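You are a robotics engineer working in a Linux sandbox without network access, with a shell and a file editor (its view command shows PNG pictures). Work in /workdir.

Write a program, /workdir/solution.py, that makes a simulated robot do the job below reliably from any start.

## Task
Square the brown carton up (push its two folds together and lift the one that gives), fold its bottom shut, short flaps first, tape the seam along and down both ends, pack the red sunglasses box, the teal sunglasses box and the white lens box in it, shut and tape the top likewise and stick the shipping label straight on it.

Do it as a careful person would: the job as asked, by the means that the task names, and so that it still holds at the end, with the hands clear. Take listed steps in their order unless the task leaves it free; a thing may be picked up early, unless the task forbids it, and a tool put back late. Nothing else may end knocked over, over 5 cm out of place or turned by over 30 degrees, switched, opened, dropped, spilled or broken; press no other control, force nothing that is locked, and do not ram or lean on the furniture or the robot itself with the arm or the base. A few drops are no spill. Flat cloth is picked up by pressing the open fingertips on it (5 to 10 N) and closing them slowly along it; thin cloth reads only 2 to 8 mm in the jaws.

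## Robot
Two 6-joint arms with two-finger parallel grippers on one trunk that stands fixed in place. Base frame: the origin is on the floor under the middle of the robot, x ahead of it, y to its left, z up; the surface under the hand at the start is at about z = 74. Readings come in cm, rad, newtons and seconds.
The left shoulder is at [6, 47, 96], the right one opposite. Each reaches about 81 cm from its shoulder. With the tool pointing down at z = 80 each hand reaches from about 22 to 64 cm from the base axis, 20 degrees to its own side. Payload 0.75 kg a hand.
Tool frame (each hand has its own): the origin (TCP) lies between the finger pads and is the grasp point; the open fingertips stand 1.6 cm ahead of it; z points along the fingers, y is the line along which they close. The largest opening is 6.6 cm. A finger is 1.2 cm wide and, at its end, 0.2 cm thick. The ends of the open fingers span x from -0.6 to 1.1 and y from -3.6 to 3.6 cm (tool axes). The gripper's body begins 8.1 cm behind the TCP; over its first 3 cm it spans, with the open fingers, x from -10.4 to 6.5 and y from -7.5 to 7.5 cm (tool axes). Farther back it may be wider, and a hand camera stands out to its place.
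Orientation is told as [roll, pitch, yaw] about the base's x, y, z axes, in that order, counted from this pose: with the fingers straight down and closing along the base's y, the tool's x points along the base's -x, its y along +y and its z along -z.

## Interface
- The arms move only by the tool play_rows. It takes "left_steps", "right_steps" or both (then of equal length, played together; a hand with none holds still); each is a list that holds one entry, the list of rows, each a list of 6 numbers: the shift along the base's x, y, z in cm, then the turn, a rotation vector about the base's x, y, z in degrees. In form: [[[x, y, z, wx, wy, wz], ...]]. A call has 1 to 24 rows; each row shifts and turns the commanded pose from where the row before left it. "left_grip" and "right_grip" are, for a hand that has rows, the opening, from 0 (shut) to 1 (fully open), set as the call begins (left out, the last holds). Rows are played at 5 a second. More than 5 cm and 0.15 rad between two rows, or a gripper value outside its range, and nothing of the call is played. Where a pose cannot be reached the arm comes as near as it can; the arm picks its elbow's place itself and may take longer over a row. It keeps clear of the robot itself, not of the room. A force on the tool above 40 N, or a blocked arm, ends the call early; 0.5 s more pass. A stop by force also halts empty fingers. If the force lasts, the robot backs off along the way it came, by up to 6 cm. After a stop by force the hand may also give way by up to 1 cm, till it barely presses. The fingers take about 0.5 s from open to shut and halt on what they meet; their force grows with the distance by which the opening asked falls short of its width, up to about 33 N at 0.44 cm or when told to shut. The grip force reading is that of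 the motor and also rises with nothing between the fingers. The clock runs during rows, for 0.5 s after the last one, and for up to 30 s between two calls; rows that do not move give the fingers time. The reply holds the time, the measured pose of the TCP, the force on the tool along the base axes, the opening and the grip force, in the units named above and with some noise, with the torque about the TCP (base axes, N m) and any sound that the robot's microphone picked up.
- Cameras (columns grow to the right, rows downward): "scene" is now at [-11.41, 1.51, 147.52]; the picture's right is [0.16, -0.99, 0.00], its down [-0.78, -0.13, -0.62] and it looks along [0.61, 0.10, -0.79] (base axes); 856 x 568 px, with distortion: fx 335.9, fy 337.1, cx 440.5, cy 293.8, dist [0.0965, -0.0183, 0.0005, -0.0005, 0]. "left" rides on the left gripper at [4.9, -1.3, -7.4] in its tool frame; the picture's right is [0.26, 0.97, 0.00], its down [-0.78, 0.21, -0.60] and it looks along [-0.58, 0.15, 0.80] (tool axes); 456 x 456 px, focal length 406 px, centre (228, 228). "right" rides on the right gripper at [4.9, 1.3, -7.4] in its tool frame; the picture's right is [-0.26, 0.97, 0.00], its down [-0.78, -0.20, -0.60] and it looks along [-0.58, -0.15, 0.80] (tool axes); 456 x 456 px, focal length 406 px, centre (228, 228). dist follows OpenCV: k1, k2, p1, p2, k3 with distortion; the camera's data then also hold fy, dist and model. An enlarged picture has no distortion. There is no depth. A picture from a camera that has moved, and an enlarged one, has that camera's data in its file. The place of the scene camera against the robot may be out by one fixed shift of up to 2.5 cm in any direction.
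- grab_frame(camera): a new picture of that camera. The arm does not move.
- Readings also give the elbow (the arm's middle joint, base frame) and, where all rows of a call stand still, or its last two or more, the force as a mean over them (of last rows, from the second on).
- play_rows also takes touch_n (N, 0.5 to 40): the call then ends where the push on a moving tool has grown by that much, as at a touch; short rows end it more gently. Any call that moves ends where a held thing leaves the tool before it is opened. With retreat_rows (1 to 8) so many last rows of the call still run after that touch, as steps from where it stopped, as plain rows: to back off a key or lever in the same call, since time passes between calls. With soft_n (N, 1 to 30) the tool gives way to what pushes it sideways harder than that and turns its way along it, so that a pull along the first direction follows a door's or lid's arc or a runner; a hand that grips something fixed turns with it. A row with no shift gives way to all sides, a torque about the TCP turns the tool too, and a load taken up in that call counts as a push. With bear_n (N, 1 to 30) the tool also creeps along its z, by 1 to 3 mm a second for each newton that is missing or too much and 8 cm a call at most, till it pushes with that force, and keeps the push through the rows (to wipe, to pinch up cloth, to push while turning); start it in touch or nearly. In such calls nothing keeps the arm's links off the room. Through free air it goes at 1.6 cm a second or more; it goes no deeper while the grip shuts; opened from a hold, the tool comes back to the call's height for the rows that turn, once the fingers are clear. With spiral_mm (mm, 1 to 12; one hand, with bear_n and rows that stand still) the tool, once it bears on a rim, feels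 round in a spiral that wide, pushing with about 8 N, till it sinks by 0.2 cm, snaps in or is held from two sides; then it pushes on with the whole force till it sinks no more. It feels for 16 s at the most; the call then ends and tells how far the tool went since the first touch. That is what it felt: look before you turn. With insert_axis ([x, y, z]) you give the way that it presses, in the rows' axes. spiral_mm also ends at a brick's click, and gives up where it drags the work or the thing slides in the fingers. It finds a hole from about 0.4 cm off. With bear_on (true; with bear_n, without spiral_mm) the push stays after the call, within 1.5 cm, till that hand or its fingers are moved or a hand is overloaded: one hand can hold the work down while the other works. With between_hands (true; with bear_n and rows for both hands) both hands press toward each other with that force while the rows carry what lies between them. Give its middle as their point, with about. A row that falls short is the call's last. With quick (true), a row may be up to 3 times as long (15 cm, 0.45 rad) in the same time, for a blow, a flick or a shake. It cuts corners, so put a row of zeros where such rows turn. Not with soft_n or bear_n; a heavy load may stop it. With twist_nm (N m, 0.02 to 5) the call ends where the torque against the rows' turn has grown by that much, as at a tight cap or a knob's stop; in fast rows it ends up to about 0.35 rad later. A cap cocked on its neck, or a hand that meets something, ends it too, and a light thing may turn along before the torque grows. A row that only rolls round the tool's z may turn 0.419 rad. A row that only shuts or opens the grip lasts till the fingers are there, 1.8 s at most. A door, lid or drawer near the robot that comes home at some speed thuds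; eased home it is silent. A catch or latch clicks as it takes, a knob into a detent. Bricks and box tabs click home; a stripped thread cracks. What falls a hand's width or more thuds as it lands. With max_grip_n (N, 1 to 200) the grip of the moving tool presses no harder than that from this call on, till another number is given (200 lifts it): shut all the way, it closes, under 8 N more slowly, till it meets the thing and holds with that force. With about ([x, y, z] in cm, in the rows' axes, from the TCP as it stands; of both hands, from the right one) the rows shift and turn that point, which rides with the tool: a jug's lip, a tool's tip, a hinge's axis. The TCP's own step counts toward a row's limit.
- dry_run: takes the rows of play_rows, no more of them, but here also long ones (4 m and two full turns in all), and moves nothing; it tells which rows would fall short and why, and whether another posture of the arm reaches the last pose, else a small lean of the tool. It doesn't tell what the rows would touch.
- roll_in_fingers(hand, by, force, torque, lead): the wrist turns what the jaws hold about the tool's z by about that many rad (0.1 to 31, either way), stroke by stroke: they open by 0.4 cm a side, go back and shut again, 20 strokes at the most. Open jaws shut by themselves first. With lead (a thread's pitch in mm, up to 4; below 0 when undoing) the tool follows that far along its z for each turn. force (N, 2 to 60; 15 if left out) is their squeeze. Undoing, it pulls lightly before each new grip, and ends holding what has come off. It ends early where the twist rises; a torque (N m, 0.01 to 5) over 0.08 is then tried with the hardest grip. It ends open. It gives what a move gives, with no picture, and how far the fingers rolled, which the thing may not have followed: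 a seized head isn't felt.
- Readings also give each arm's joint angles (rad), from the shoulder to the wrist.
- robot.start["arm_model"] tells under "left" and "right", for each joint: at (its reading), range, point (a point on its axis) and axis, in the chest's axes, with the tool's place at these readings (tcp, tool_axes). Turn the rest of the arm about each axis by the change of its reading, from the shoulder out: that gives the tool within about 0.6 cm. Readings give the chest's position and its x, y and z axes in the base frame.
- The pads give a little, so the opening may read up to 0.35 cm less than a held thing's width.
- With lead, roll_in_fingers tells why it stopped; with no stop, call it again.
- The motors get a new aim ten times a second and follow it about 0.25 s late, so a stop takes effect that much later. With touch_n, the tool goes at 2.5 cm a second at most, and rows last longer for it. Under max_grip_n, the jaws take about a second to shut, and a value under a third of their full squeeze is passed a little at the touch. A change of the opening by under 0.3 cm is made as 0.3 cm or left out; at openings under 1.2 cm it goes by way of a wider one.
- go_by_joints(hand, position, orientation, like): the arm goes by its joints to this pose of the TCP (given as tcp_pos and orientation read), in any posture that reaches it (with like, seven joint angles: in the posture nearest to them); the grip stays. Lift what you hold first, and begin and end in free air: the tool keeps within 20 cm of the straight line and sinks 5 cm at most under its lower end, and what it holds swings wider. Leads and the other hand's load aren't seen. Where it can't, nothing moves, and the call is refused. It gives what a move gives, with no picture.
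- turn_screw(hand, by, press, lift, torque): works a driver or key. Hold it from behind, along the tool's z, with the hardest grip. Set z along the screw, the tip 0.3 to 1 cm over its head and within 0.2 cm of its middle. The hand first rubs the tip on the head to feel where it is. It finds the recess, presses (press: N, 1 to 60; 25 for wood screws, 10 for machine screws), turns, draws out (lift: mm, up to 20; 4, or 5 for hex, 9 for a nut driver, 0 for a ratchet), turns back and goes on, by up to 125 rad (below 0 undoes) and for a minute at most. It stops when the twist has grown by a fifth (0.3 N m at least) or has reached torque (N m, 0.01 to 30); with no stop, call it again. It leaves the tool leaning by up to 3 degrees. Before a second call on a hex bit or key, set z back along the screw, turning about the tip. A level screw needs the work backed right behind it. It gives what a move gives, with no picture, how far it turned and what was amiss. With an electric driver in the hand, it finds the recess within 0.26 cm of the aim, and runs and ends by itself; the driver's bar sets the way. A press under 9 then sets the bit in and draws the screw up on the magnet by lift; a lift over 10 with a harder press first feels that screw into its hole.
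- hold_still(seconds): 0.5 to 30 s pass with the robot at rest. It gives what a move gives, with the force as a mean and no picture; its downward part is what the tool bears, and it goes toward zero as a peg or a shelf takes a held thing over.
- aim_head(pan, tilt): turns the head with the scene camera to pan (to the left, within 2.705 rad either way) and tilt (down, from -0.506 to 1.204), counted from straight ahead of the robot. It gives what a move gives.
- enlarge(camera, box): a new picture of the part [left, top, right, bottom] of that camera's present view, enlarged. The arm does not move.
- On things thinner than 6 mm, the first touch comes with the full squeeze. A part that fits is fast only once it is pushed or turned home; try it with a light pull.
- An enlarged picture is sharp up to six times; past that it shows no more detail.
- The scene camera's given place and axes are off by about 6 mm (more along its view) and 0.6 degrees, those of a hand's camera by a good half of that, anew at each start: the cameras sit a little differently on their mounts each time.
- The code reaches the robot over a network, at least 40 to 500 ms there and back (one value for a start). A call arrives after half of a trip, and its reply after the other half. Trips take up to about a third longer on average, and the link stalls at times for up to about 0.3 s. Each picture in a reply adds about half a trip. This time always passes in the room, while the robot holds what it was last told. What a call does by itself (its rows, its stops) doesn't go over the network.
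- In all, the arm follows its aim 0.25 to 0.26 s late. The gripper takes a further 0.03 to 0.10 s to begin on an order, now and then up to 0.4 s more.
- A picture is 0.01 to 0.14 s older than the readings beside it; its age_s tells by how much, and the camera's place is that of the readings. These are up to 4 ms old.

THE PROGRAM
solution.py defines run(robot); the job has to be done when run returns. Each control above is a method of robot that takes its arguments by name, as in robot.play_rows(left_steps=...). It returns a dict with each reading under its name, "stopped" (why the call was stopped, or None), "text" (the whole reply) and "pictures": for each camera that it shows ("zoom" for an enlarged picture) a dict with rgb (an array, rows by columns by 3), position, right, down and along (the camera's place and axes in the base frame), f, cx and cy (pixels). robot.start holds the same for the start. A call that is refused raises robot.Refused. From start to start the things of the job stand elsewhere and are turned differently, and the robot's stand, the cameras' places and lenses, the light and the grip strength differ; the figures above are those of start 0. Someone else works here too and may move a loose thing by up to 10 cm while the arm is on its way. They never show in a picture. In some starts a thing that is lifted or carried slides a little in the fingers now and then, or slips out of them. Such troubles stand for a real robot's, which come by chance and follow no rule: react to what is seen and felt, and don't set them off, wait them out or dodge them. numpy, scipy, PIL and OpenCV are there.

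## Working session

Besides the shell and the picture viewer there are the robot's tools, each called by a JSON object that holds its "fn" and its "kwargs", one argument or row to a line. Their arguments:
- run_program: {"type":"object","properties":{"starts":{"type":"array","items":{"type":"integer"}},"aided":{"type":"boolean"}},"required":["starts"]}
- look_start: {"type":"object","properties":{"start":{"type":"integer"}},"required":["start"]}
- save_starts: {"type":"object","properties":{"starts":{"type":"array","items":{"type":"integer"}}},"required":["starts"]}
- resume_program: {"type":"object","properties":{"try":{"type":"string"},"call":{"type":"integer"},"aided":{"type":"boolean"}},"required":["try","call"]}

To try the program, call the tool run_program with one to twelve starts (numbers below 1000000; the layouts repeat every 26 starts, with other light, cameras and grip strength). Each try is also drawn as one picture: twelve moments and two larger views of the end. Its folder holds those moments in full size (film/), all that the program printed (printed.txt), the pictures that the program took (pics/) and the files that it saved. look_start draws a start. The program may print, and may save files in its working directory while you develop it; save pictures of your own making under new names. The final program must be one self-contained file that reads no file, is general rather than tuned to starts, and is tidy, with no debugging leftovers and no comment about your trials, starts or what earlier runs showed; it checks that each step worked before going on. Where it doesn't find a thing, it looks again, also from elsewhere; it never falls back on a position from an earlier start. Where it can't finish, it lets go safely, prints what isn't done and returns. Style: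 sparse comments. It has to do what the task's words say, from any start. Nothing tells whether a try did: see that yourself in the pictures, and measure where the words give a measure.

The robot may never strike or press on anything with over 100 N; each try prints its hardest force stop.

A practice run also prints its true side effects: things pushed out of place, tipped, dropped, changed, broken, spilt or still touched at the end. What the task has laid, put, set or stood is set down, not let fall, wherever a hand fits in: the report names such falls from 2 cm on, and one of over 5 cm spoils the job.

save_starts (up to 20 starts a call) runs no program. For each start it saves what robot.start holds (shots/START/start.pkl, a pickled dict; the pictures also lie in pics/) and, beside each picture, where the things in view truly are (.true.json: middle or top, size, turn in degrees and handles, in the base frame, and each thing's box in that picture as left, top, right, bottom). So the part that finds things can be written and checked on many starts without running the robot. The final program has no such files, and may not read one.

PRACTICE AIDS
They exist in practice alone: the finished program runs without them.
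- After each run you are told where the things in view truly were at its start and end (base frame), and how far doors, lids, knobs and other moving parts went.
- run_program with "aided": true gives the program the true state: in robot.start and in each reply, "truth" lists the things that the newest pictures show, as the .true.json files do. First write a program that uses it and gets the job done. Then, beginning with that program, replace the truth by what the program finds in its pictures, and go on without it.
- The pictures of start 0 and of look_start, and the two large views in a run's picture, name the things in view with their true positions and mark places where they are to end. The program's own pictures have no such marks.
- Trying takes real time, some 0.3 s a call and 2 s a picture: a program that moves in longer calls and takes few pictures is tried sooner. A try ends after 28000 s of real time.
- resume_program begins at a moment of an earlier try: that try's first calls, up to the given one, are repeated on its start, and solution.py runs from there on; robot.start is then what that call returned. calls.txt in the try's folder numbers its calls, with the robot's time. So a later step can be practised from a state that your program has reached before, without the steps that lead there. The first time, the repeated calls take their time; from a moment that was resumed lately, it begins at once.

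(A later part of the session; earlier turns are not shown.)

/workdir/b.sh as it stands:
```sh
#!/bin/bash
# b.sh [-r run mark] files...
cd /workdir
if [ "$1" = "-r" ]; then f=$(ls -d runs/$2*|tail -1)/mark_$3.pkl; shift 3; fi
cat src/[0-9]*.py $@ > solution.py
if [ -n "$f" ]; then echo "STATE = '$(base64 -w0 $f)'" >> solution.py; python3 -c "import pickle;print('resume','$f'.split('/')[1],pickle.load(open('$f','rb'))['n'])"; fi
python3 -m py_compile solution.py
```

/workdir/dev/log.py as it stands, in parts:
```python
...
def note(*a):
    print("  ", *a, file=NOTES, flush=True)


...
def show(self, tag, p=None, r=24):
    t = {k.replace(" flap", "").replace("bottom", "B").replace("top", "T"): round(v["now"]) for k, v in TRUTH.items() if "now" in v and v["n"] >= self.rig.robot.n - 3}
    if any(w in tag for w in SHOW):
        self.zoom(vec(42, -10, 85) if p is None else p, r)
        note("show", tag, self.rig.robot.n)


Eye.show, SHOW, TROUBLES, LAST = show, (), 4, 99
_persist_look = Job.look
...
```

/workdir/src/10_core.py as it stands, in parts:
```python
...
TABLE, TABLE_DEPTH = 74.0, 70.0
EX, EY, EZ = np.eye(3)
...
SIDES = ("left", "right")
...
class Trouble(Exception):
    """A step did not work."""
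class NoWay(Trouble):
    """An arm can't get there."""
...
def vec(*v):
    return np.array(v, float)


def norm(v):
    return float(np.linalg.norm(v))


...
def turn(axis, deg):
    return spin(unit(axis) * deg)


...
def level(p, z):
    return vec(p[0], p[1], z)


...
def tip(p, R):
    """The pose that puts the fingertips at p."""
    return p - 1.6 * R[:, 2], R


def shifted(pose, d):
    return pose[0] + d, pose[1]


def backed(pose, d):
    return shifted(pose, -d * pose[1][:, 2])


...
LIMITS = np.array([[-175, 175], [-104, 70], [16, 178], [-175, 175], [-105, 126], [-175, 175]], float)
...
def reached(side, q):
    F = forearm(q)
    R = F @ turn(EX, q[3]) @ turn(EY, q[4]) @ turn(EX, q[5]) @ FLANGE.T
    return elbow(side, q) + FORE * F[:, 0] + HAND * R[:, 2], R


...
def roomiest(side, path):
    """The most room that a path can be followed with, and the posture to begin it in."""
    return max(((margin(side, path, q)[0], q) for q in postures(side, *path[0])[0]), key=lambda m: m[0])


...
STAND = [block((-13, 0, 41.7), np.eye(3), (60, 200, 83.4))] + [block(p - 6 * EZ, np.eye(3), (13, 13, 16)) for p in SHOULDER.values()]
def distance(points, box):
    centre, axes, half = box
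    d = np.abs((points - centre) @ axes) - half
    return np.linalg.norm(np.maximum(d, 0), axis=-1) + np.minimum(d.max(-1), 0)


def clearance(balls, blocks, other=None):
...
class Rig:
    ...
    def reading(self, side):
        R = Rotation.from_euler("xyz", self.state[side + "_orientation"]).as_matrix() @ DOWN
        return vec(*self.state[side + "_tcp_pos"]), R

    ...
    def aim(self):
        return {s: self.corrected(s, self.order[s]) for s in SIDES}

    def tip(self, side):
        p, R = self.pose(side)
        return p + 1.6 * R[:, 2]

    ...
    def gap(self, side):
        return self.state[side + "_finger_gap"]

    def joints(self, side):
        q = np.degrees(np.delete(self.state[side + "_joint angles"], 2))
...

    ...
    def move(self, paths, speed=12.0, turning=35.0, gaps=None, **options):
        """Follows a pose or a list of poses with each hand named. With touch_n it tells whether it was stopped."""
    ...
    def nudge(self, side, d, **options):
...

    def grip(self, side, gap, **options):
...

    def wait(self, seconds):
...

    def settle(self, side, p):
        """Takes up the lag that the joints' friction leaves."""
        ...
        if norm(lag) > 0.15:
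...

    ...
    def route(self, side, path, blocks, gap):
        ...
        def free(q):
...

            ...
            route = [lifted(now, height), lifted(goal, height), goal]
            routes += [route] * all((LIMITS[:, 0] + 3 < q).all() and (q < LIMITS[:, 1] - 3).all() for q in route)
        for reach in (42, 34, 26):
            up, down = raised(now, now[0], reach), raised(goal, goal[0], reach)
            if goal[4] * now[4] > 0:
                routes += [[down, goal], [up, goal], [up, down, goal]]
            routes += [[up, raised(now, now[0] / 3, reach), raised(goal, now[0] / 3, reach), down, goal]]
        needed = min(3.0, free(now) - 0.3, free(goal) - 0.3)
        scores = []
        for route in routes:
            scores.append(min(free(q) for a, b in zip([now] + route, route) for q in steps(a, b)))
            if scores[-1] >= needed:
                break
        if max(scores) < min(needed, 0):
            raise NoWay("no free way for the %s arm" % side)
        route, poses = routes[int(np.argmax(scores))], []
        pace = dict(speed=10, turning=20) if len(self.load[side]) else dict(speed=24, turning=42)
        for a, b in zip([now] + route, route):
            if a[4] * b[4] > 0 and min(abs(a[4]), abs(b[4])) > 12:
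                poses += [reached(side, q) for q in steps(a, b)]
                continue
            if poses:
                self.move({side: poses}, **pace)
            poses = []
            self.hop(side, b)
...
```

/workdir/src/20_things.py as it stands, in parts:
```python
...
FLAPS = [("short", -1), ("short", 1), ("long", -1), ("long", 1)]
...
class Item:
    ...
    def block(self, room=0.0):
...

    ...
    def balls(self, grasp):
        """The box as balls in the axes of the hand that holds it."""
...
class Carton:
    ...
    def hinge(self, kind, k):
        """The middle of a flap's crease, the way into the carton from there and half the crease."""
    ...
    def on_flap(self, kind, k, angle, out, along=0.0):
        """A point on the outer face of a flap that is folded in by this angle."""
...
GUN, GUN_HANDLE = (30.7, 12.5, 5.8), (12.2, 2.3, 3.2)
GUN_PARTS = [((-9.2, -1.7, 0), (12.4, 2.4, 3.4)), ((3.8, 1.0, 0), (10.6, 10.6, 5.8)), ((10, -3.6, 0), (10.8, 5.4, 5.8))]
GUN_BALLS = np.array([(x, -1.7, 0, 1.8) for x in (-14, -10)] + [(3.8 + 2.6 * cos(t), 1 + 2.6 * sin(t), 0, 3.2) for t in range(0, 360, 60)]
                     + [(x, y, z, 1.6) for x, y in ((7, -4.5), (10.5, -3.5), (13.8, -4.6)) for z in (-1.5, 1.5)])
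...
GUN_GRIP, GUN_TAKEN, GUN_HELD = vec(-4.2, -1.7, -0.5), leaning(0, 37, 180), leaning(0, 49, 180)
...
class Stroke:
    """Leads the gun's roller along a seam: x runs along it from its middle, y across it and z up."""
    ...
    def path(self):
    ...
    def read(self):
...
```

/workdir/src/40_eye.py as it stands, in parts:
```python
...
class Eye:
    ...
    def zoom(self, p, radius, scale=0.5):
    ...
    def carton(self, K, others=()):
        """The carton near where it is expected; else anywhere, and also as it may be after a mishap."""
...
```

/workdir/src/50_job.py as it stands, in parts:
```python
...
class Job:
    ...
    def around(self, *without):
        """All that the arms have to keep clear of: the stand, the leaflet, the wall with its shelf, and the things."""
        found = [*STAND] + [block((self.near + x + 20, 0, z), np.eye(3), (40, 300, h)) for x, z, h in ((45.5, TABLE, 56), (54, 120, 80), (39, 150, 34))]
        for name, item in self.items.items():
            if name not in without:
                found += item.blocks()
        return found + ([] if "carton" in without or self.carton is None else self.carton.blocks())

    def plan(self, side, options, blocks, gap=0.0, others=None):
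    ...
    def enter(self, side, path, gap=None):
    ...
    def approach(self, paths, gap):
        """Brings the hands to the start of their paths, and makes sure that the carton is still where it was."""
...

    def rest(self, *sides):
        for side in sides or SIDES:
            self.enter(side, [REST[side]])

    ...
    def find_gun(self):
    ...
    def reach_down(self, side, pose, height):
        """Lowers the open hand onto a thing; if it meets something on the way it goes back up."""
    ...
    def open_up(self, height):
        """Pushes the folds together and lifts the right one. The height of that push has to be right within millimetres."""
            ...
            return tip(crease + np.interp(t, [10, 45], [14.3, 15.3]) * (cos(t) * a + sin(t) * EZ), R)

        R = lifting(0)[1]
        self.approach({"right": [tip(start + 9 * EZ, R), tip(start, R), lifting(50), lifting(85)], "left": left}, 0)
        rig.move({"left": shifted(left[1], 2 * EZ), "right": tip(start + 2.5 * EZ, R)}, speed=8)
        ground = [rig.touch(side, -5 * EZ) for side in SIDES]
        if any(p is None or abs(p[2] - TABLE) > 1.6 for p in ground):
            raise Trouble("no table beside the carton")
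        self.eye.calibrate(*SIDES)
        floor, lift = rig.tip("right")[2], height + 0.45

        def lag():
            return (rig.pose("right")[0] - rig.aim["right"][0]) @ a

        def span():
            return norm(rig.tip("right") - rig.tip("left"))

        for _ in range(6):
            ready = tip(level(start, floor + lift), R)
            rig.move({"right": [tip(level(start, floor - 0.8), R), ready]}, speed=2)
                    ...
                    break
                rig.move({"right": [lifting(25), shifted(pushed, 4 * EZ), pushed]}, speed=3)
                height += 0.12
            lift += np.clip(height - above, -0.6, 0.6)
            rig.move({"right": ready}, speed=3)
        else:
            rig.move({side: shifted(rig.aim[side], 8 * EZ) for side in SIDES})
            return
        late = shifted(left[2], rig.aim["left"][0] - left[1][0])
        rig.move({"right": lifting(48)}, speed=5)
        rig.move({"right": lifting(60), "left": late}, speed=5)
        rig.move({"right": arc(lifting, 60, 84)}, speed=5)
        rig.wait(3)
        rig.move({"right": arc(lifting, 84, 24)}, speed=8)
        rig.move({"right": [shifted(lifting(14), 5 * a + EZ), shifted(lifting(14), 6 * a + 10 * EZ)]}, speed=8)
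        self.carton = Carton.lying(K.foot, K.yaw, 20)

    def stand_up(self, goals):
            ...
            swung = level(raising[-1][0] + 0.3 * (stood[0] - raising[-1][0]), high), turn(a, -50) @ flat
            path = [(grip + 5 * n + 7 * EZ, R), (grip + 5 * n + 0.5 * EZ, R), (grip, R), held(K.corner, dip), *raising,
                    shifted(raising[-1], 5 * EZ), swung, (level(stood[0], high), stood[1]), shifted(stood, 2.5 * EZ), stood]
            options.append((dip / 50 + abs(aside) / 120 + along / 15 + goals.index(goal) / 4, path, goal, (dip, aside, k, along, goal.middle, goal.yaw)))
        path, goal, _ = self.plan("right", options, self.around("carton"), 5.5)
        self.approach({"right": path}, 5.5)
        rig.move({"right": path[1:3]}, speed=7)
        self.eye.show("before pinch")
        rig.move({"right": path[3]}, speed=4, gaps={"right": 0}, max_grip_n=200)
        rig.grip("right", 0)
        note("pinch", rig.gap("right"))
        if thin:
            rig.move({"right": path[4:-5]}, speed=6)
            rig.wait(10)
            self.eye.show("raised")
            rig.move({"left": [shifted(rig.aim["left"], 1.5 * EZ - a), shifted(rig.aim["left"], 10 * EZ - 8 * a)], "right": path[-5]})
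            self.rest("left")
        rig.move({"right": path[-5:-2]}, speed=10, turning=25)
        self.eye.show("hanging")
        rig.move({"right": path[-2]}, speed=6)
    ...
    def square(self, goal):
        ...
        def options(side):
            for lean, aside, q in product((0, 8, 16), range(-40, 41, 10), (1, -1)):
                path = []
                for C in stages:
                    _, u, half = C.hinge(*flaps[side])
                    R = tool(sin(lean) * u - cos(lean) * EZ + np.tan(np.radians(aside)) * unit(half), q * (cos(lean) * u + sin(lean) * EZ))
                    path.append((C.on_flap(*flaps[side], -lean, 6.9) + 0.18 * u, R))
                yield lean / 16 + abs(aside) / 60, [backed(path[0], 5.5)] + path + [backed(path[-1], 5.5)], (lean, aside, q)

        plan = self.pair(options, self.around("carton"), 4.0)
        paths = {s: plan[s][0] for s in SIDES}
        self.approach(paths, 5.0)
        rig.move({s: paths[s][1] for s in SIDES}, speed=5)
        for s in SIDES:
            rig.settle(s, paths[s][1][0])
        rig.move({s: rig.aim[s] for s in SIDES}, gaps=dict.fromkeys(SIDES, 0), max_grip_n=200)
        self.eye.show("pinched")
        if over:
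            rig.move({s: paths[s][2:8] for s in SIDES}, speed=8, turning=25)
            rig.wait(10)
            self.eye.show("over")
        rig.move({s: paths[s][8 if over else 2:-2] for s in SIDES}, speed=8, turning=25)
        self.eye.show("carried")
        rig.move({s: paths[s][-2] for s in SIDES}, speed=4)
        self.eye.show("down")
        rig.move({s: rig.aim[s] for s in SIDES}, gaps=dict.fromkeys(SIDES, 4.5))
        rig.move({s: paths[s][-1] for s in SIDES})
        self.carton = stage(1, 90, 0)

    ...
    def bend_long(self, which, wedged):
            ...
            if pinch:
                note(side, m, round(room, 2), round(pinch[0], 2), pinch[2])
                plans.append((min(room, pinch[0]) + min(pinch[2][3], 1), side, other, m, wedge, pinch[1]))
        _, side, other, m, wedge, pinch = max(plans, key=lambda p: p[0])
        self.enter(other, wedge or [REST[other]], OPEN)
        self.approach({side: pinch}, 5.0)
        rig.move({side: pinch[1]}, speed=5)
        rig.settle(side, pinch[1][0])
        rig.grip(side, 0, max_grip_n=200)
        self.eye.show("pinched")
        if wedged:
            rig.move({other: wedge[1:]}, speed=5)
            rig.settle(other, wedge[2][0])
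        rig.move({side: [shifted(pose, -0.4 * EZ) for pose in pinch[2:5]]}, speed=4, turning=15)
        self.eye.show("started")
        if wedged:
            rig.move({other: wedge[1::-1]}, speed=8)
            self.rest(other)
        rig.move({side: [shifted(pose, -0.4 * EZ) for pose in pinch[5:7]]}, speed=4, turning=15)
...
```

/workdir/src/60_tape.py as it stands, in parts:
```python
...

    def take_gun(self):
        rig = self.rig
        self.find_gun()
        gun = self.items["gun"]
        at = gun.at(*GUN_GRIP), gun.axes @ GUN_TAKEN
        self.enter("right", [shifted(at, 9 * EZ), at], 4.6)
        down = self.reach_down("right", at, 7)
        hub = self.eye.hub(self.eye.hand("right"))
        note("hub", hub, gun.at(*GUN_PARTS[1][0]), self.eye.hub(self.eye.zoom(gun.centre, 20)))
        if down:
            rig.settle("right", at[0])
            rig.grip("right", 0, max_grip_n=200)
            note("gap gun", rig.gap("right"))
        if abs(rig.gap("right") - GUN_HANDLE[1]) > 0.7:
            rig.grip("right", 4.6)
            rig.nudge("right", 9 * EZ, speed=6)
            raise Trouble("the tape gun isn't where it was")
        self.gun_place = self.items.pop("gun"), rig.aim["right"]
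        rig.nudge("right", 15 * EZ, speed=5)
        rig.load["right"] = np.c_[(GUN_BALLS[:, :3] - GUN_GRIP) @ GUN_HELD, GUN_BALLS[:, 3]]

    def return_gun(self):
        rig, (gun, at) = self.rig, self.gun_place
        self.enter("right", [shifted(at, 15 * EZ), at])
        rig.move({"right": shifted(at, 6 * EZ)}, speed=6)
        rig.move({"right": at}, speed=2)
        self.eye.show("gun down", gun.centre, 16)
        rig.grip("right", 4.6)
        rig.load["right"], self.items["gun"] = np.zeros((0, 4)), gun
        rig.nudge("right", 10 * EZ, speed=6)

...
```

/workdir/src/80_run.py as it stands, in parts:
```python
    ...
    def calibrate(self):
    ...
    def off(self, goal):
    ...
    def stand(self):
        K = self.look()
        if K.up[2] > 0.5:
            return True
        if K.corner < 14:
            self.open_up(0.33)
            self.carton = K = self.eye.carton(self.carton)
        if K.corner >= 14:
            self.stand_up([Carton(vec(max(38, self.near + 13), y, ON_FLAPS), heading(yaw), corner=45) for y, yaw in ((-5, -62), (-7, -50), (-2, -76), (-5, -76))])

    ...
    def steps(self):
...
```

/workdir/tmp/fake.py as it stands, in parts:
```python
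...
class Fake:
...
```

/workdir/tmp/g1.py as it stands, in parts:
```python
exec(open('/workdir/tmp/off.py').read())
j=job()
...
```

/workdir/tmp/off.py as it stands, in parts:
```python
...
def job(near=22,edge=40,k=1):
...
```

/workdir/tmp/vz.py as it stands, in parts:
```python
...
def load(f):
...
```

```bash
cd /workdir && cat >> tmp/off.py <<'E'
def back(o):
    if isinstance(o, tuple) and len(o) == 3 and isinstance(o[0], str) and o[0] == "obj":
        x = object.__new__(globals()[o[1]]); x.__dict__.update(o[2]); return x
    return {k: back(v) for k, v in o.items()} if isinstance(o, dict) else type(o)(map(back, o)) if type(o) in (tuple, list) else o
def from_mark(run,n):
    keep=pickle.load(open(glob.glob('/workdir/runs/%s*/mark_%d.pkl'%(run,n))[0],'rb')); j=job(); j.__dict__.update(back(keep['job'])); j.eye.__dict__.update(back(keep['eye'])); return j
def put(j,side,q):
    f=j.rig.robot; f.put(side,*reached(side,vec(*q)),vec(*q)); j.rig.state=f.st; j.rig.order[side]=j.rig.reading(side)
E
cat > tmp/g2.py <<'E'
exec(open('/workdir/tmp/off.py').read())
j=from_mark('081_start3',522); rig=j.rig
put(j,'left',[-66,30,75,13,48,152]); put(j,'right',[-16,1,133,45,8,130])
print(rig.tip('left'),rig.tip('right'),j.near)
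j.items.pop('gun'); j.carton.flaps=dict.fromkeys(FLAPS,90.)
rig.load["right"] = np.c_[(GUN_BALLS[:, :3] - GUN_GRIP) @ GUN_HELD, GUN_BALLS[:, 3]]
s=Stroke(rig,j.carton); room_,goal=roomiest('right',s.path()); print(room_,goal)
B=j.around(); now=rig.joints('right'); other=rig.balls('left')
for t in np.linspace(0,1,11):
    q=now+t*(goal-now); b=rig.balls('right',reached('right',q),2.2,True)
    c=[(distance(b[:,:3],x)-b[:,3]).min() for x in B]
    print(round(t,1),reached('right',q)[0],b[-1,:3],np.argmin(c),round(min(c),1),round(clearance(b,[],other),1))
print(j.carton.middle,j.carton.yaw)
E
python3 tmp/g2.py
```

```text
[33.3 -5.5 92.4] [ 47.  -56.5  88.7] 20.25
12.050830986138891 [ 10.5  12.5  67.   29.9  70.5 -32. ]
0.0 [ 45.9 -56.4  89.9] [ 63.4 -61.9  89.2] 3 0.7 11.4
0.1 [ 49.1 -53.7  92.2] [ 67.5 -53.2  92.2] 3 -3.3 14.3
0.2 [ 51.8 -50.9  94.6] [ 68.9 -44.4  94.7] 3 -4.8 15.7
0.3 [ 53.9 -47.9  97.2] [ 68.1 -36.3  96.5] 3 -4.6 16.9
0.4 [ 55.4 -44.8  99.8] [ 65.4 -29.5  97.6] 3 -2.5 17.9
0.5 [ 56.4 -41.7 102.4] [ 61.5 -24.6  98. ] 3 0.6 18.9
0.6 [ 57.  -38.7 104.9] [ 57.3 -21.8  97.8] 3 4.3 20.1
0.7 [ 57.  -35.8 107.5] [ 53.5 -20.9  97.4] 17 5.7 21.0
0.8 [ 56.6 -33.1 109.9] [ 50.7 -21.6  96.9] 17 4.3 19.6
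0.9 [ 55.9 -30.6 112.3] [ 49.2 -23.4  96.8] 16 4.3 19.9
1.0 [ 54.8 -28.4 114.6] [ 49.2 -25.4  97.4] 5 4.1 21.2
[ 37.8 -11.4  87.6] -46.19032305023833
```

```bash
cd /workdir && cat > tmp/g3.py <<'E'
exec(open('/workdir/tmp/off.py').read())
for k in range(13):
    T={t['name']:t for t in Fake(None,k).start['truth']}
    print(k,[(t['centre'],t['yaw'],t.get('size')) for n,t in T.items() if 'leaflet' in n], [t['centre'][:2] for n,t in T.items() if n=='brown carton'])
E
python3 tmp/g3.py; grep -h "near\|table" runs/079*/notes.txt runs/079*/printed.txt 2>/dev/null | head; cat tmp/o2.py | head -30
```

```text
0 [] [[41.3, -1.8]]
1 [] [[34.7, -12.3]]
2 [([79.6, -33.8, 87.3], -94.0, [42.0, 19.3, 26.5])] []
3 [([76.3, -23.7, 87.3], -88.0, [42.0, 19.3, 26.5])] [[36.1, -19.7]]
4 [([75.2, -19.5, 87.3], -91.0, [42.0, 19.3, 26.5])] []
5 [] [[49.9, -6.0]]
6 [([75.2, -10.9, 87.3], -84.0, [42.0, 19.3, 26.5])] []
7 [] []
8 [([77.4, -37.8, 87.3], -91.0, [42.0, 19.3, 26.5])] [[34.6, -18.1]]
9 [] [[32.8, -13.4]]
10 [] [[41.5, -16.8]]
11 [] [[52.0, -16.3]]
12 [] []
exec(open('/workdir/tmp/off.py').read())
NEAR=[25.5,22,20,20.2,20.7,29,20.2,22,22.7,19,26.5,25.2,21]; EDGE=[51,38.5,34.5,35,31,46,45.5,44.5,29,39,35.2,36,29.5]
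def truth(k):
    T={}
    for f in glob.glob(f'shots/{k}/pics/*.true.json')+[f'tmp/extra{k}.json']*os.path.exists(f'tmp/extra{k}.json'):
        T.update({t['name']:t for t in json.load(open(f))['things']})
    return T
import os
def setup(k):
    j=job(NEAR[k],EDGE[k],k); T=truth(k); t=T['brown carton inside']; yaw=t['yaw']
    j.carton=Carton.lying(vec(*t['top'])-4.5*heading(yaw-90),yaw,2)
    for n,m in (('red','red sunglasses box'),('teal','teal sunglasses box'),('white','white lens box')):
        if m in T: j.items[n]=Item(T[m]['centre'],T[m]['yaw'],BOXES[n])
    g=T.get('red tape gun',dict(centre=(NEAR[k]+26,EDGE[k]-92),yaw=5)); j.items['gun']=Item(g['centre'],g['yaw'],GUN)
    l=T['shipping label']; j.label=Item(l['centre'],l['yaw']+90,LABEL); j.items['feeder']=Item(j.label.at(1.4,0,0),j.label.yaw,FEEDER)
    j.find_gun=j.find_label=j.find_boxes=j.rest=j.enter=j.take=j.set_down=j.rig.nudge=lambda *a,**k:None; j.look=lambda: j.carton
    return j
if __name__=='__main__':
  for k in map(int,sys.argv[1:]):
    j=setup(k); K=j.carton; out=[k,K.foot[:2],K.yaw]
    if len(j.items)<5: print(k,'incomplete',list(j.items)); continue
    try:
        for _ in range(8):
            N.clear()
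            try:
                if j.prepare(): break
                out+=[(n[1],n[2][0],n[4][:2]) for n in N if n[0]=='park']
            except Planned:
                g=j.flat_spot(); j.carton=Carton.lying(g.centre-8.5*g.axes[:,0],g.yaw,2); out.append(('drag',(g.centre-K.middle)[:2],g.yaw))
        out.append(('open',room(j.open_up,0.33))); K=j.carton; j.carton=Carton.lying(K.foot,K.yaw,20); j.eye.carton=lambda K:K
```

```bash
cd /workdir && cat > tmp/ed.py <<'E'
import re
def sub(f,a,b,n=1):
    p='/workdir/'+(f if '/' in f else __import__('glob').glob('/workdir/src/%s*'%f)[0][9:]); s=open(p).read()
    assert s.count(a)>=1,(f,a[:60]); assert n==0 or s.count(a)==n,(f,s.count(a),a[:60])
    open(p,'w').write(s.replace(a,b))
def fn(f,name,new):
    """replace a method or function by name"""
    p='/workdir/'+(f if '/' in f else __import__('glob').glob('/workdir/src/%s*'%f)[0][9:]); L=open(p).read().split('\n')
    want=len(new.lstrip('\n'))-len(new.lstrip('\n').lstrip(' ')) if new.strip() else 4
    i=[k for k,l in enumerate(L) if re.match(r' {%d}def %s\('%(want,name),l)]; assert len(i)==1,(name,i); i=i[0]
    j=i+1
    while j<len(L) and (not L[j].strip() or len(L[j])-len(L[j].lstrip())>want): j+=1
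    k=j
    while not L[k-1].strip(): k-=1
    L[i:(k if new.strip() else j)]=new.strip('\n').split('\n') if new.strip() else []
    open(p,'w').write('\n'.join(L))
E
cat > tmp/e1.py <<'E'
exec(open('/workdir/tmp/ed.py').read())
sub('50','''        found = [*STAND] + [block((self.near + x + 20, 0, z), np.eye(3), (40, 300, h)) for x, z, h in ((45.5, TABLE, 56), (54, 120, 80), (39, 150, 34))]
''','''        found = [*STAND, block((self.near + 58.5, self.edge - 60, TABLE + 8), turn(EY, 20), (21, 66, 34))]
        found += [block((self.near + x + 20, 0, z), np.eye(3), (40, 300, h)) for x, z, h in ((62, 100, 120), (39, 150, 34))]
''')
sub('10','''        scores = []
        for route in routes:
            scores.append(min(free(q) for a, b in zip([now] + route, route) for q in steps(a, b)))
            if scores[-1] >= needed:
                break
        if max(scores) < min(needed, 0):
            raise NoWay("no free way for the %s arm" % side)
        route, poses = routes[int(np.argmax(scores))], []
''','''        dice, score, best = np.random.default_rng(0), min(needed, 0), None
        for i in range(len(routes) + 200):
            if i >= len(routes):
                via = np.linspace(now, goal, 5)[1:4:2] + dice.normal(size=(2, 6)) * (14, 12, 12, 25, 12, 25)
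                routes.append([*np.clip(via, LIMITS[:, 0] + 8, LIMITS[:, 1] - 8), goal])
            least = needed
            for q in np.vstack([steps(a, b) for a, b in zip([now] + routes[i], routes[i])]):
                least = min(least, free(q))
                if least < score:
                    break
            else:
                score, best = least, routes[i]
            if best and (score >= needed or i >= fixed - 1 and score > 1):
                break
        if not best:
            raise NoWay("no free way for the %s arm" % side)
        route, poses = best, []
''')
sub('10','''        dice, score, best = np.random.default_rng(0), min(needed, 0), None
        for i in range(len(routes) + 200):
            if i >= len(routes):''','''        dice, fixed, score, best = np.random.default_rng(0), len(routes), min(needed, 0), None
        for i in range(fixed + 200):
            if i >= fixed:''')
fn('60','take_gun','''
    def take_gun(self):
        rig = self.rig
        self.find_gun()
        gun, options = self.items["gun"], []
        for twist in range(-12, 13, 4):
            at = gun.at(*GUN_GRIP), turn(EZ, twist) @ gun.axes @ GUN_TAKEN
            options.append((abs(twist) / 25, [shifted(at, z * EZ) for z in (15, 9, 0)]))
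        path = self.plan("right", options, self.around("gun"), 4.6)
        self.enter("right", path[1:], 4.6)
        down, hub = self.reach_down("right", path[2], 7), self.eye.hub(self.eye.zoom(gun.centre, 20))
        if down and (hub is None or norm(level(hub - gun.at(*GUN_PARTS[1][0]), 0)) < 1.2):
            rig.settle("right", path[2][0])
            rig.grip("right", 0, max_grip_n=200)
            note("gap gun", rig.gap("right"))
        if abs(rig.gap("right") - GUN_HANDLE[1]) > 0.7:
            rig.grip("right", 4.6)
            rig.nudge("right", 9 * EZ, speed=4)
            raise Trouble("the tape gun isn't where it was")
        self.gun_place = self.items.pop("gun"), rig.aim["right"]
        rig.nudge("right", 15 * EZ, speed=4)
        rig.load["right"] = np.c_[(GUN_BALLS[:, :3] - GUN_GRIP) @ GUN_HELD, GUN_BALLS[:, 3]]
''')
sub('60','''rig.move({"right": shifted(at, 6 * EZ)}, speed=6)''','''rig.move({"right": shifted(at, 6 * EZ)}, speed=4)''')
sub('60','''rig.nudge("right", 10 * EZ, speed=6)''','''rig.nudge("right", 10 * EZ, speed=4)''')
sub('50','''                yield lean / 16 + abs(aside) / 60, [backed(path[0], 5.5)] + path + [backed(path[-1], 5.5)], (lean, aside, q)
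''','''                astride = tip(K.on_flap(*flaps[side], K.flaps[flaps[side]], 5.3) + 0.4 * K.hinge(*flaps[side])[1], path[0][1])
                yield lean / 16 + abs(aside) / 60, [shifted(astride, 6 * EZ), astride] + path + [backed(path[-1], 5.5)], (lean, aside, q)
''')
sub('50','''        self.approach(paths, 5.0)
        rig.move({s: paths[s][1] for s in SIDES}, speed=5)
        for s in SIDES:
            rig.settle(s, paths[s][1][0])
        rig.move({s: rig.aim[s] for s in SIDES}, gaps=dict.fromkeys(SIDES, 0), max_grip_n=200)
        self.eye.show("pinched")
        if over:
            rig.move({s: paths[s][2:8] for s in SIDES}, speed=8, turning=25)
            rig.wait(10)
            self.eye.show("over")
        rig.move({s: paths[s][8 if over else 2:-2] for s in SIDES}, speed=8, turning=25)
''','''        self.approach(paths, 5.0)
        rig.move({s: paths[s][1] for s in SIDES}, speed=5)
        for s in SIDES:
            rig.settle(s, paths[s][1][0])
        self.pinch({s: shifted(paths[s][2], rig.aim[s][0] - paths[s][1][0]) for s in SIDES})
        if over:
            rig.move({s: paths[s][3:9] for s in SIDES}, speed=8, turning=25)
            rig.wait(10)
            self.eye.show("over")
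        rig.move({s: paths[s][9 if over else 3:-2] for s in SIDES}, speed=8, turning=25)
''')
sub('50','''    def rest(self, *sides):''','''    def pinch(self, poses):
        """Shuts the fingers on flaps while the hands go to these poses."""
        rig = self.rig
        rig.move(poses, speed=4, gaps=dict.fromkeys(poses, 0), max_grip_n=200)
        rig.move(poses)
        note("pinch", [rig.gap(side) for side in poses])
        self.eye.show("pinched")
        if min(rig.gap(side) for side in poses) < 0.1:
            raise Trouble("the fingers have missed a flap")

    def rest(self, *sides):''')
sub('50','''        rig.move({"right": path[3]}, speed=4, gaps={"right": 0}, max_grip_n=200)
        rig.grip("right", 0)
        note("pinch", rig.gap("right"))
''','''        self.pinch({"right": path[3]})
''')
sub('50','''        rig.grip(side, 0, max_grip_n=200)
        self.eye.show("pinched")
''','''        self.pinch({side: rig.aim[side]})
''')
sub('50','''        late = shifted(left[2], rig.aim["left"][0] - left[1][0])
''','''        crease = crease + ((rig.tip("left") - crease) @ a + 24.2) * a
        late = shifted(left[2], rig.aim["left"][0] - left[1][0] + 0.4 * a)
''')
sub('80','''        if K.corner < 14:
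            self.open_up(0.33)
            self.carton = K = self.eye.carton(self.carton)
        if K.corner >= 14:''','''        if K.corner < 65:
            self.open_up(0.33)
            self.carton = K = self.eye.carton(self.carton)
        if K.corner >= 14:''')
sub('50','''        self.eye.calibrate(*SIDES)
''','''        self.eye.calibrate(*SIDES)
        if K.corner > 24:
            return rig.nudge("right", 6 * a + 10 * EZ, speed=8)
''')
sub('dev/log.py','''(), 4, 99''','''("pinch",), 4, 99''')
E
python3 tmp/e1.py && sed -i 's/^B=j.around.*/&; j.enter("right",s.path()); print("ok")/' tmp/g2.py && python3 tmp/g2.py | head -8 && ./b.sh dev/log.py
```

```text
[33.3 -5.5 92.4] [ 47.  -56.5  88.7] 20.25
12.050830986138891 [ 10.5  12.5  67.   29.9  70.5 -32. ]
      hop right [-16.   1. 133.  45.   8. 130.] [-16.  -5. 130.  22.  15. 154.]
ok
0.0 [ 45.9 -56.4  89.9] [ 63.4 -61.9  89.2] 3 5.3 11.4
0.1 [ 49.1 -53.7  92.2] [ 67.5 -53.2  92.2] 3 1.3 14.3
0.2 [ 51.8 -50.9  94.6] [ 68.9 -44.4  94.7] 3 0.4 15.7
0.3 [ 53.9 -47.9  97.2] [ 68.1 -36.3  96.5] 3 1.4 16.9
```

{"fn": "run_program", "kwargs": {
  "starts": [5,3],
  "aided": true
}}

```text
start 5: the program ran to its end; ended at 799 s after 337 calls; force stops 0; side effects: none; picture: runs/082_start5/film.png
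truly, at the start (base frame, cm): brown carton middle [49.9, -6.0, 74.2], turned -90.0 degrees; red sunglasses box middle [38.6, 12.4, 76.1], turned -156.0 degrees; brown carton inside top [45.4, -6.0, 82.8], turned -90.0 degrees; teal sunglasses box middle [40.8, 28.2, 76.1], turned 39.0 degrees; white lens box middle [66.0, 11.1, 76.0], turned -141.0 degrees; shipping label middle [65.9, 24.0, 81.5], turned -90.0 degrees; brown carton left bottom flap middle [40.9, -2.5, 74.9], turned to 0.0 degrees (shut 90.0, open 0.0); brown carton front bottom flap middle [40.5, -6.0, 74.2], turned to 0.0 degrees (shut 90.0, open 0.0); brown carton left wall middle [49.9, -2.5, 74.9], turned to 2.0 degrees (shut 90.0, open 0.0); brown carton back bottom flap middle [40.5, -23.0, 75.2], turned to 0.0 degrees (shut 90.0, open 0.0); brown carton right bottom flap middle [40.9, -26.5, 74.5], turned to -0.0 degrees (shut 90.0, open 0.0); label feeder middle [68.5, 24.0, 77.7], turned -90.0 degrees; brown carton back wall middle [49.9, -23.0, 75.2], turned to 178.0 degrees (shut 90.0, open 0.0); brown carton left top flap middle [58.9, -2.5, 74.9], turned to 0.0 degrees (shut 90.0, open 0.0); brown carton front top flap middle [59.3, -6.0, 74.2], turned to 0.0 degrees (shut 90.0, open 0.0); brown carton back top flap middle [59.3, -23.0, 75.2], turned to 0.0 degrees (shut 90.0, open 0.0)
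truly, at the end (base frame, cm): brown carton middle [35.5, -15.3, 87.6], turned -56.0 degrees; red sunglasses box middle [39.2, 41.5, 76.1], turned 179.0 degrees; teal sunglasses box middle [40.8, 28.2, 76.1], turned 39.0 degrees; white lens box middle [56.5, 41.2, 76.0], turned -172.0 degrees; shipping label middle [65.9, 24.0, 81.5], turned -90.0 degrees; brown carton front bottom flap middle [37.8, -13.7, 96.0], turned to 41.3 degrees (shut 90.0, open 0.0); red tape gun middle [52.3, -47.1, 76.9], turned 10.0 degrees; brown carton right bottom flap middle [47.2, -17.0, 92.5], turned to 87.0 degrees (shut 90.0, open 0.0); brown carton right wall middle [49.6, -20.6, 87.6], turned to 89.3 degrees (shut 90.0, open 0.0)
truly, parts that move: brown carton left bottom flap turns from 90 (shut) to 0 (open) degrees: 0 at the start, -14.6 to 126.9 on the way, 87.3 at the end; brown carton front bottom flap turns from 90 (shut) to 0 (open) degrees: 0 at the start, 0 to 72.1 on the way, 41.3 at the end; brown carton left wall turns from 90 (shut) to 0 (open) degrees: 2 at the start, 2 to 130.5 on the way, 89.3 at the end; brown carton back bottom flap turns from 90 (shut) to 0 (open) degrees: 0 at the start, -9.5 to 71.8 on the way, 38.1 at the end; brown carton right bottom flap turns from 90 (shut) to 0 (open) degrees: -0 at the start, -1.8 to 133.5 on the way, 87 at the end; brown carton back wall turns from 90 (shut) to 0 (open) degrees: 178 at the start, 49.5 to 178 on the way, 90.7 at the end; brown carton left top flap turns from 90 (shut) to 0 (open) degrees: 0 at the start, -0.7 to 0 on the way, -0.7 at the end; brown carton front top flap turns from 90 (shut) to 0 (open) degrees: 0 at the start, -0.1 to 2.5 on the way, 1.3 at the end
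shut: the arms find no way to work together there
shut: the arms find no way to work together there
shut: the arms find no way to work together there
shut: the arms find no way to work together there
shut: the arms find no way to work together there
FAILED fold the bottom shut the arms find no way to work together there
cpu 44

start 3: the program ran to its end; ended at 1507 s after 739 calls; force stops 0; side effects: none; picture: runs/082_start3/film.png
truly, at the start (base frame, cm): brown carton middle [36.1, -19.7, 74.2], turned -96.0 degrees; red sunglasses box middle [41.6, 1.4, 76.1], turned -11.0 degrees; brown carton inside top [31.7, -19.2, 82.8], turned -96.0 degrees; teal sunglasses box middle [32.8, 22.2, 76.1], turned 84.0 degrees; white lens box middle [60.5, -5.2, 76.0], turned 81.0 degrees; shipping label middle [50.1, 18.3, 81.5], turned -101.0 degrees; brown carton left wall middle [36.5, -16.2, 74.9], turned to 2.0 degrees (shut 90.0, open 0.0); brown carton left top flap middle [45.4, -17.2, 74.9], turned to 0.0 degrees (shut 90.0, open 0.0); brown carton left bottom flap middle [27.6, -15.2, 74.9], turned to 0.0 degrees (shut 90.0, open 0.0); brown carton front top flap middle [45.4, -20.7, 74.2], turned to 0.0 degrees (shut 90.0, open 0.0); brown carton front bottom flap middle [26.8, -18.6, 74.2], turned to 0.0 degrees (shut 90.0, open 0.0); brown carton back wall middle [34.2, -36.6, 75.2], turned to 178.0 degrees (shut 90.0, open 0.0); brown carton back top flap middle [43.6, -37.6, 75.2], turned to 0.0 degrees (shut 90.0, open 0.0); brown carton back bottom flap middle [24.9, -35.5, 75.2], turned to 0.0 degrees (shut 90.0, open 0.0); label feeder middle [52.7, 17.8, 77.7], turned -101.0 degrees; carton leaflet middle [76.3, -23.7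, 87.3], turned -88.0 degrees
truly, at the end (base frame, cm): brown carton middle [46.0, -9.0, 87.6], turned -73.0 degrees; red sunglasses box middle [50.4, 31.3, 76.1], turned 2.0 degrees; teal sunglasses box middle [30.2, 31.2, 76.1], turned 2.0 degrees; white lens box middle [27.0, 19.6, 76.0], turned 112.0 degrees; shipping label middle [50.1, 18.3, 81.5], turned -101.0 degrees; red tape gun middle [49.6, -53.0, 76.9], turned 16.0 degrees
truly, parts that move: brown carton left wall turns from 90 (shut) to 0 (open) degrees: 2 at the start, 2 to 129.2 on the way, 87.8 at the end; brown carton left top flap turns from 90 (shut) to 0 (open) degrees: 0 at the start, -28.5 to 2.7 on the way, -28.1 at the end; brown carton left bottom flap turns from 90 (shut) to 0 (open) degrees: 0 at the start, -14.5 to 126.3 on the way, 88.9 at the end; brown carton front top flap turns from 90 (shut) to 0 (open) degrees: 0 at the start, -5 to 16.5 on the way, 4 at the end; brown carton front bottom flap turns from 90 (shut) to 0 (open) degrees: 0 at the start, -1.5 to 90.3 on the way, 53.3 at the end; brown carton back wall turns from 90 (shut) to 0 (open) degrees: 178 at the start, 50.8 to 178 on the way, 92.2 at the end; brown carton back top flap turns from 90 (shut) to 0 (open) degrees: 0 at the start, -1.8 to 8.9 on the way, 1.3 at the end; brown carton back bottom flap turns from 90 (shut) to 0 (open) degrees: 0 at the start, -12.9 to 72.3 on the way, 37.5 at the end
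prepare: stopped in row 4 (left hand): the held thing left the tool; the commanded pose is now the measured one
tape: stopped in row 17 (left hand): the arm was blocked (hand on something outside); the commanded pose is now the measured one
tape: the carton isn't between the hands
tape: the roller has left the top
tape: the left arm finds no way to work there
FAILED tape the bottom it doesn't come right
cpu 80
```

```bash
cd /workdir && cat > nt.sh <<'E'
#!/bin/bash
# nt.sh run [from-call]
cd /workdir; for d in $(ls -d runs/$1*); do echo "== $d"; awk -v n=${2:-0} '/MARK/{on=($3>=n)} on||n==0' $d/notes.txt | grep -v -E "^ *(gun|sheet|box |calibrated|\[|show|moved|carton [0-9]|wide|reach|set down)" | sed 's/  */ /g; s/\[ /[/g; s/\. / /g; s/\.\]/]/g; s/ \]/]/g' | cut -c1-${W:-170} | awk '/MARK/{m=$3; next} {print (m?"@" m:"") $0; m=""}'; done
E
chmod +x nt.sh; ./nt.sh 082_start5 150;  ./nt.sh 082_start3 190
```

```text
== runs/082_start5
@153 LOOK 156 lies [50.7 -6.5 -89.7 2 0 0 0 0] | truth [49.9, -6.0, 74.2] -90.0 {}
 plan left 1.92 
 push 0.12 1.86
 push 0.05 1.78
 push 0.38 1.82
 lift 0.97 41.1 -0.93 [0.2 -5.5 -1.1]
 plan right 1.92 (12, 60, -1, -5, array([43 , -5 , 87.6]), -76.0)
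 pinch [0.29]
@205 LOOK 212 z88 [42.7 -6.2 -75.2 45.2 -1.1 5 0.3 -1.9] | truth [35.2, -1.7, 87.6] -76.0 {fb0, bb-1, rb0, bw135, rw45}
@212 LOOK 215 z88 [42.7 -6.2 -75 44.9 -0.2 3.8 -0.1 -3] | truth [35.2, -1.7, 87.6] -76.0 {rb0, rw45}
 pair 1.25 [(16, 0, -1), (0, 10, 1)]
 pinch [0.25, 0.25]
@232 LOOK 236 z88 [43.7 -12.8 -47.2 89.7 -1.6 -3.9 0.7 -3] | truth [37.3, -18.7, 87.6] -47.0 {lb-3, fb0, lw89, bb-2, rb0, bw91, ft2, bt0, rw89, rt1}
 pair 0.57 [(30, 0, -1), (20, 10, -1)]
@246 LOOK 249 z88 [43.9 -10.8 -52.4 87.6 46.7 53 1.2 -3.4] | truth [36.8, -15.6, 87.6] -53.0 {lb48, fb0, lw88, bb-2, rb52, bw92, ft1, bt0, rw88, rt1}
 pair 1.87 [(24, 0, 225, 0), (17, 0, 315, 0)]
@259 LOOK 262 z88 [43.6 -10.4 -52.7 88.1 75.8 81.9 0.7 -5] | truth [36.4, -15.3, 87.6] -53.0 {lb75, fb0, lw88, bb-2, rb81, bw92, ft1, bt0, rw88, rt1}
 left -1 -4.63 1.63 (70, 9, 1, 1.0)
 left 1 2.0 1.37 (70, 9, -1, 0.6)
 right -1 -10.09 -1.97 (70, 7, 1, 0.1)
 right 1 -10.75 -7.75 (50, 7, -1, 0.5)
 pinch [0.25]
@285 LOOK 290 z88 [43.1 -10.8 -53.1 88.9 85.4 91.6 2.4 39.1] | truth [36.0, -15.6, 87.6] -54.0 {fb0, rb88, rw88}
 left -1 2.0 1.63 (50, 9, 1, 0.8)
 right -1 2.0 -1.26 (70, 7, -1, 0.4)
 pinch [0.25]
@306 LOOK 309 z88 [42.7 -10.4 -55.2 89.1 87.7 88.8 45 37.2] | truth [35.5, -15.3, 87.6] -56.0 {fb41, rb87, rw89}
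 pair -0.62 [(20, 40, 0), (30, -20, 330)]
 TROUBLE 309 the arms find no way to work together there
@313 LOOK 316 z88 [42.7 -10.4 -54.5 89 85.2 87.8 41.2 37.3] | truth [35.5, -15.3, 87.6] -56.0 {fb41, rb87, rw89}
 pair -0.54 [(20, 40, 0), (30, -20, 330)]
 TROUBLE 316 the arms find no way to work together there
@320 LOOK 323 z88 [42.8 -10.4 -55.4 89.5 86.4 89.5 39.4 36.9] | truth [35.5, -15.3, 87.6] -56.0 {fb41, rb87}
 pair -0.73 [(20, 40, 0), (30, -20, 330)]
 TROUBLE 323 the arms find no way to work together there
@327 LOOK 330 z88 [42.6 -10.4 -54.9 89.2 84.3 87.1 42.9 36.8] | truth [35.5, -15.3, 87.6] -56.0 {fb41, rb87}
 pair -0.53 [(20, 40, 0), (30, -20, 330)]
 TROUBLE 330 the arms find no way to work together there
@334 LOOK 337 z88 [42.7 -10.5 -55.5 90.2 86 88.3 45.2 36.8] | truth [35.5, -15.3, 87.6] -56.0 {fb41, rb87, rw89}
 pair -0.64 [(20, 40, 0), (30, -20, 330)]
 TROUBLE 337 the arms find no way to work together there
== runs/082_start3
@195 LOOK 201 lies [45.2 -18.1 -89.9 2 0 0 0 0] | truth [44.7, -18.0, 74.2] -89.0 {bw178, bb0, rb0}
 plan right 2.0 
@217 LOOK 223 lies [47.9 -17.9 -89.9 2 0 0 0 0] | truth [47.5, -17.6, 74.2] -89.0 {bw178, bb0, rb0}
@231 LOOK 234 lies [47.9 -17.8 -90.2 2 0 0 0 0] | truth [47.5, -17.6, 74.2] -89.0 {bw178, bb0, rb0}
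 plan left 1.54 
 push -0.09 0.41
 push 0.42 0.33
 push 0.29 0.37
 push 0.3 0.43
 push 0.37 0.39
 push 0.34 0.38
@266 LOOK 274 lies [47.9 -16 -89.6 2 0 0 0 0] | truth [47.8, -15.9, 74.2] -89.0 {bw178, bb0, rb0}
 plan left 1.78 
 push 0.01 1.75
 push 0.24 1.79
 lift 0.72 41.2 -1.08 [0.7 -3.9 -1.1]
 plan right 1.83 (28, 60, -1, -5, array([38 , -5 , 87.6]), -62.0)
 pinch [0.52]
@321 LOOK 329 z88 [38.3 -6 -62.3 45.4 1.2 1.8 4.8 -2.1] | truth [30.2, -3.4, 87.6] -61.0 {fb0, bw136, bb-1, rb-2, rw44}
@329 LOOK 332 z88 [38.3 -6.2 -62 43.8 -1.8 2.3 0.5 -4] | truth [30.2, -3.4, 87.6] -61.0 {rb-2, rw44}
 pair 2.0 [(16, -10, 1), (0, 10, 1)]
 pinch [0.26, 0.26]
@351 LOOK 358 z88 [40.2 -12.2 -39.6 88.1 2.5 -4.2 0.7 -1.2] | truth [34.9, -18.6, 87.6] -39.0 {ft1, fb0, rb-1, rw87}
 pair 0.72 [(30, 0, 1), (30, 10, 1)]
@369 LOOK 374 z88 [39.6 -11.9 -38.9 88.2 56.1 52.5 1.3 -4.5] | truth [34.3, -18.1, 87.6] -38.0 {lb47, ft0, fb-2, rb52, rw87, rt1}
 pair 1.56 [(24, 0, 135, 0), (17, 0, 315, 0)]
@386 LOOK 391 z88 [39.3 -11.7 -40.4 87.5 72.3 81.4 1.8 -4.9] | truth [34.0, -17.8, 87.6] -39.0 {fb-1, rb81, rw88, rt1}
 left -1 -1.24 2.0 (70, 9, 1, 1.0)
 left 1 2.0 1.88 (60, 9, 1, 0.6)
 right -1 -6.86 -3.07 (70, 7, 1, 0.1)
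 right 1 -12.0 -8.19 (50, 7, -1, 0.5)
 pinch [0.26]
@414 LOOK 418 z88 [38.7 -11.6 -39.5 89 80.4 87.4 -0.1 41.1] | truth [33.4, -18.0, 87.6] -38.0 {fb-1, rb89, rw88}
 left -1 2.0 2.0 (70, 9, 1, 0.9)
 right -1 2.0 -3.0 (70, 7, -1, 0.4)
 pinch [0.26]
@436 LOOK 442 z88 [37.5 -11 -44.1 90.6 84.6 85.3 50.6 85.3] | truth [31.8, -17.0, 87.6] -43.0 {fb42, rb87, rw89}
@442 LOOK 445 z88 [37.5 -10.9 -44.4 89.7 83.7 85.6 46.8 86] | truth [31.8, -17.0, 87.6] -43.0 {fb42, rb87}
 tape [0 0 0 0 0 0 0 0 0 0 0 0 0 0]
 plan right 1.26 
 gap gun 2.18
 plan left 2.0 
 wall [-12.55 0.05 -8.16] [-11.12 -0.97 -5.16 100]
 climbed [-12.13 -0.1 -1.78] [-10.65 -1.09 1.78 100]
 climbed [-10.96 -0.36 2.42] [-10.65 -0.83 5.18 100]
 along [-9.52 -0.6 1.46] [-9.28 -0.05 1.54 86] [5.6 3.1 10.2]
 along [-9.61 -0.44 1.4] [-9.41 0.25 1.46 86] [5.7 4.1 10.5]
 along [-9.86 -0.17 1.2] [-10.25 0.47 1.4 86] [2.2 3.3 5.6]
 along [-9.95 -0.12 1.15] [-9.39 0.55 1.2 86] [7.3 1.4 10]
 along [-8.6 0.34 1.1] [-5.44 0.61 1.11 84] [10.6 -2.3 9.1]
 along [-3.09 0.4 0.79] [0.16 0.44 1.01 82] [7.6 -4.3 2.8]
 plan left 2.0 
 TROUBLE 500 stopped in row 17 (left hand): the arm was blocked (hand on something outside); the commanded pose is now the measured one
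@515 LOOK 519 z88 [41.8 -6.7 -96 97.3 89 81.7 49.7 69.9] | truth [33.3, -6.8, 87.6] -95.0 {rb87, rw90}
 tape [0 0 0 0 0 0 0 0 0 0 0 0 0 0]
 pair 1.48 [(-45, 0, -1), (-30, 0, 1)]
@543 LOOK 552 z88 [43.1 -11 -42 89.7 87.6 89.7 50.1 43.7] | truth [37.5, -17.4, 87.6] -41.0 {lb87, ft3, fb53, bw90, bt2, bb41, rb88, rw90, rt0}
 tape [0 0 0 0 0 0 0 0 0 0 0 0 0 0]
 pair 2.0 [(0, 0, 1), (-30, 0, 1)]
 TROUBLE 570 the carton isn't between the hands
@580 LOOK 583 z88 [37.4 -16.5 -23.5 88.6 87.9 89.6 55.1 42.2] | truth [34.1, -24.2, 87.6] -23.0 {lb89, ft3, fb50, bb42, rb88, rw88}
 tape [0 0 0 0 0 0 0 0 0 0 0 0 0 0]
 pair 2.0 [(0, 0, 1), (-45, 0, 1)]
@606 LOOK 611 z88 [40 -14.3 -39 90.5 85.9 89.4 60.5 34.5] | truth [35.1, -21.0, 87.6] -38.0 {lw91, lb87, ft1, fb53, bw89, bt1, bb33, rb88, rw91, rt0}
 tape [0 0 0 0 0 0 0 0 0 0 0 0 0 0]
 plan right 2.0 
 gap gun 2.18
 plan left 2.0 
 wall [-13.27 0.14 -6.35] [-11.88 -0.3 -3.34 100]
 climbed [-13.11 -0.14 -1.84] [-11.63 -0.51 1.09 100]
 climbed [-12.33 -0.18 2.35] [-11.63 -0.24 4.56 100]
 along [-9.55 -0.44 -0.85] [-10.11 0.15 0.29 86] [1.1 3.1 1.9]
 along [-10.24 -0.3 -1.65] [-10.93 0.37 -0.85 86] [0.4 3.6 1.8]
 along [-10.63 -0.41 -1.78] [-11.87 0.52 -1.65 86] [-1.6 3 5.2]
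 along [-10.65 -0.25 -2.09] [-10.24 0.72 -1.78 86] [5.7 3.2 7.2]
 along [-6.58 0.51 -3.1] [-5.59 0.85 -2.14 84] [2.4 2.1 -4.8]
 TROUBLE 655 the roller has left the top
@673 LOOK 677 z88 [44.3 -19.6 124.6 89.8 88.1 85.7 33.2 54.8] | truth [37.3, -24.2, 87.6] -55.0 {lb89, ft4, fb53, bb33, rb88, rw88, rt0}
 tape [0 0 0 0 0 0 0 0 0 0 0 0 0 0]
 plan right 2.0 
 gap gun 2.21
 plan left 2.0 
 wall [-14.14 0.09 -7.42] [-12.54 -0.39 -4.54 100]
 climbed [-13.8 -0.07 -2.1] [-12.33 -0.56 1.27 100]
 climbed [-13.09 -0.23 2.36] [-12.33 -0.41 4.95 100]
 along [-11.23 -0.49 1.49] [-8.91 0.07 1.52 86] [5 -1 9.7]
 along [-11.17 -0.25 1.47] [-8.92 0.32 1.49 86] [4.8 -1.2 9.6]
 along [-11.19 -0.14 1.5] [-9.79 0.44 1.47 86] [1.8 -0.7 4]
 along [-10.19 0.03 1.38] [-7.6 0.51 1.5 86] [5.4 -1.8 8.4]
 along [-7.53 0.01 0.61] [-3.41 0.5 1.33 84] [10 -2.7 3.1]
 along [-4.77 0.61 -0.66] [1.11 0.49 0.52 82] [11.7 -9.3 -6]
 TROUBLE 722 the left arm finds no way to work there
```

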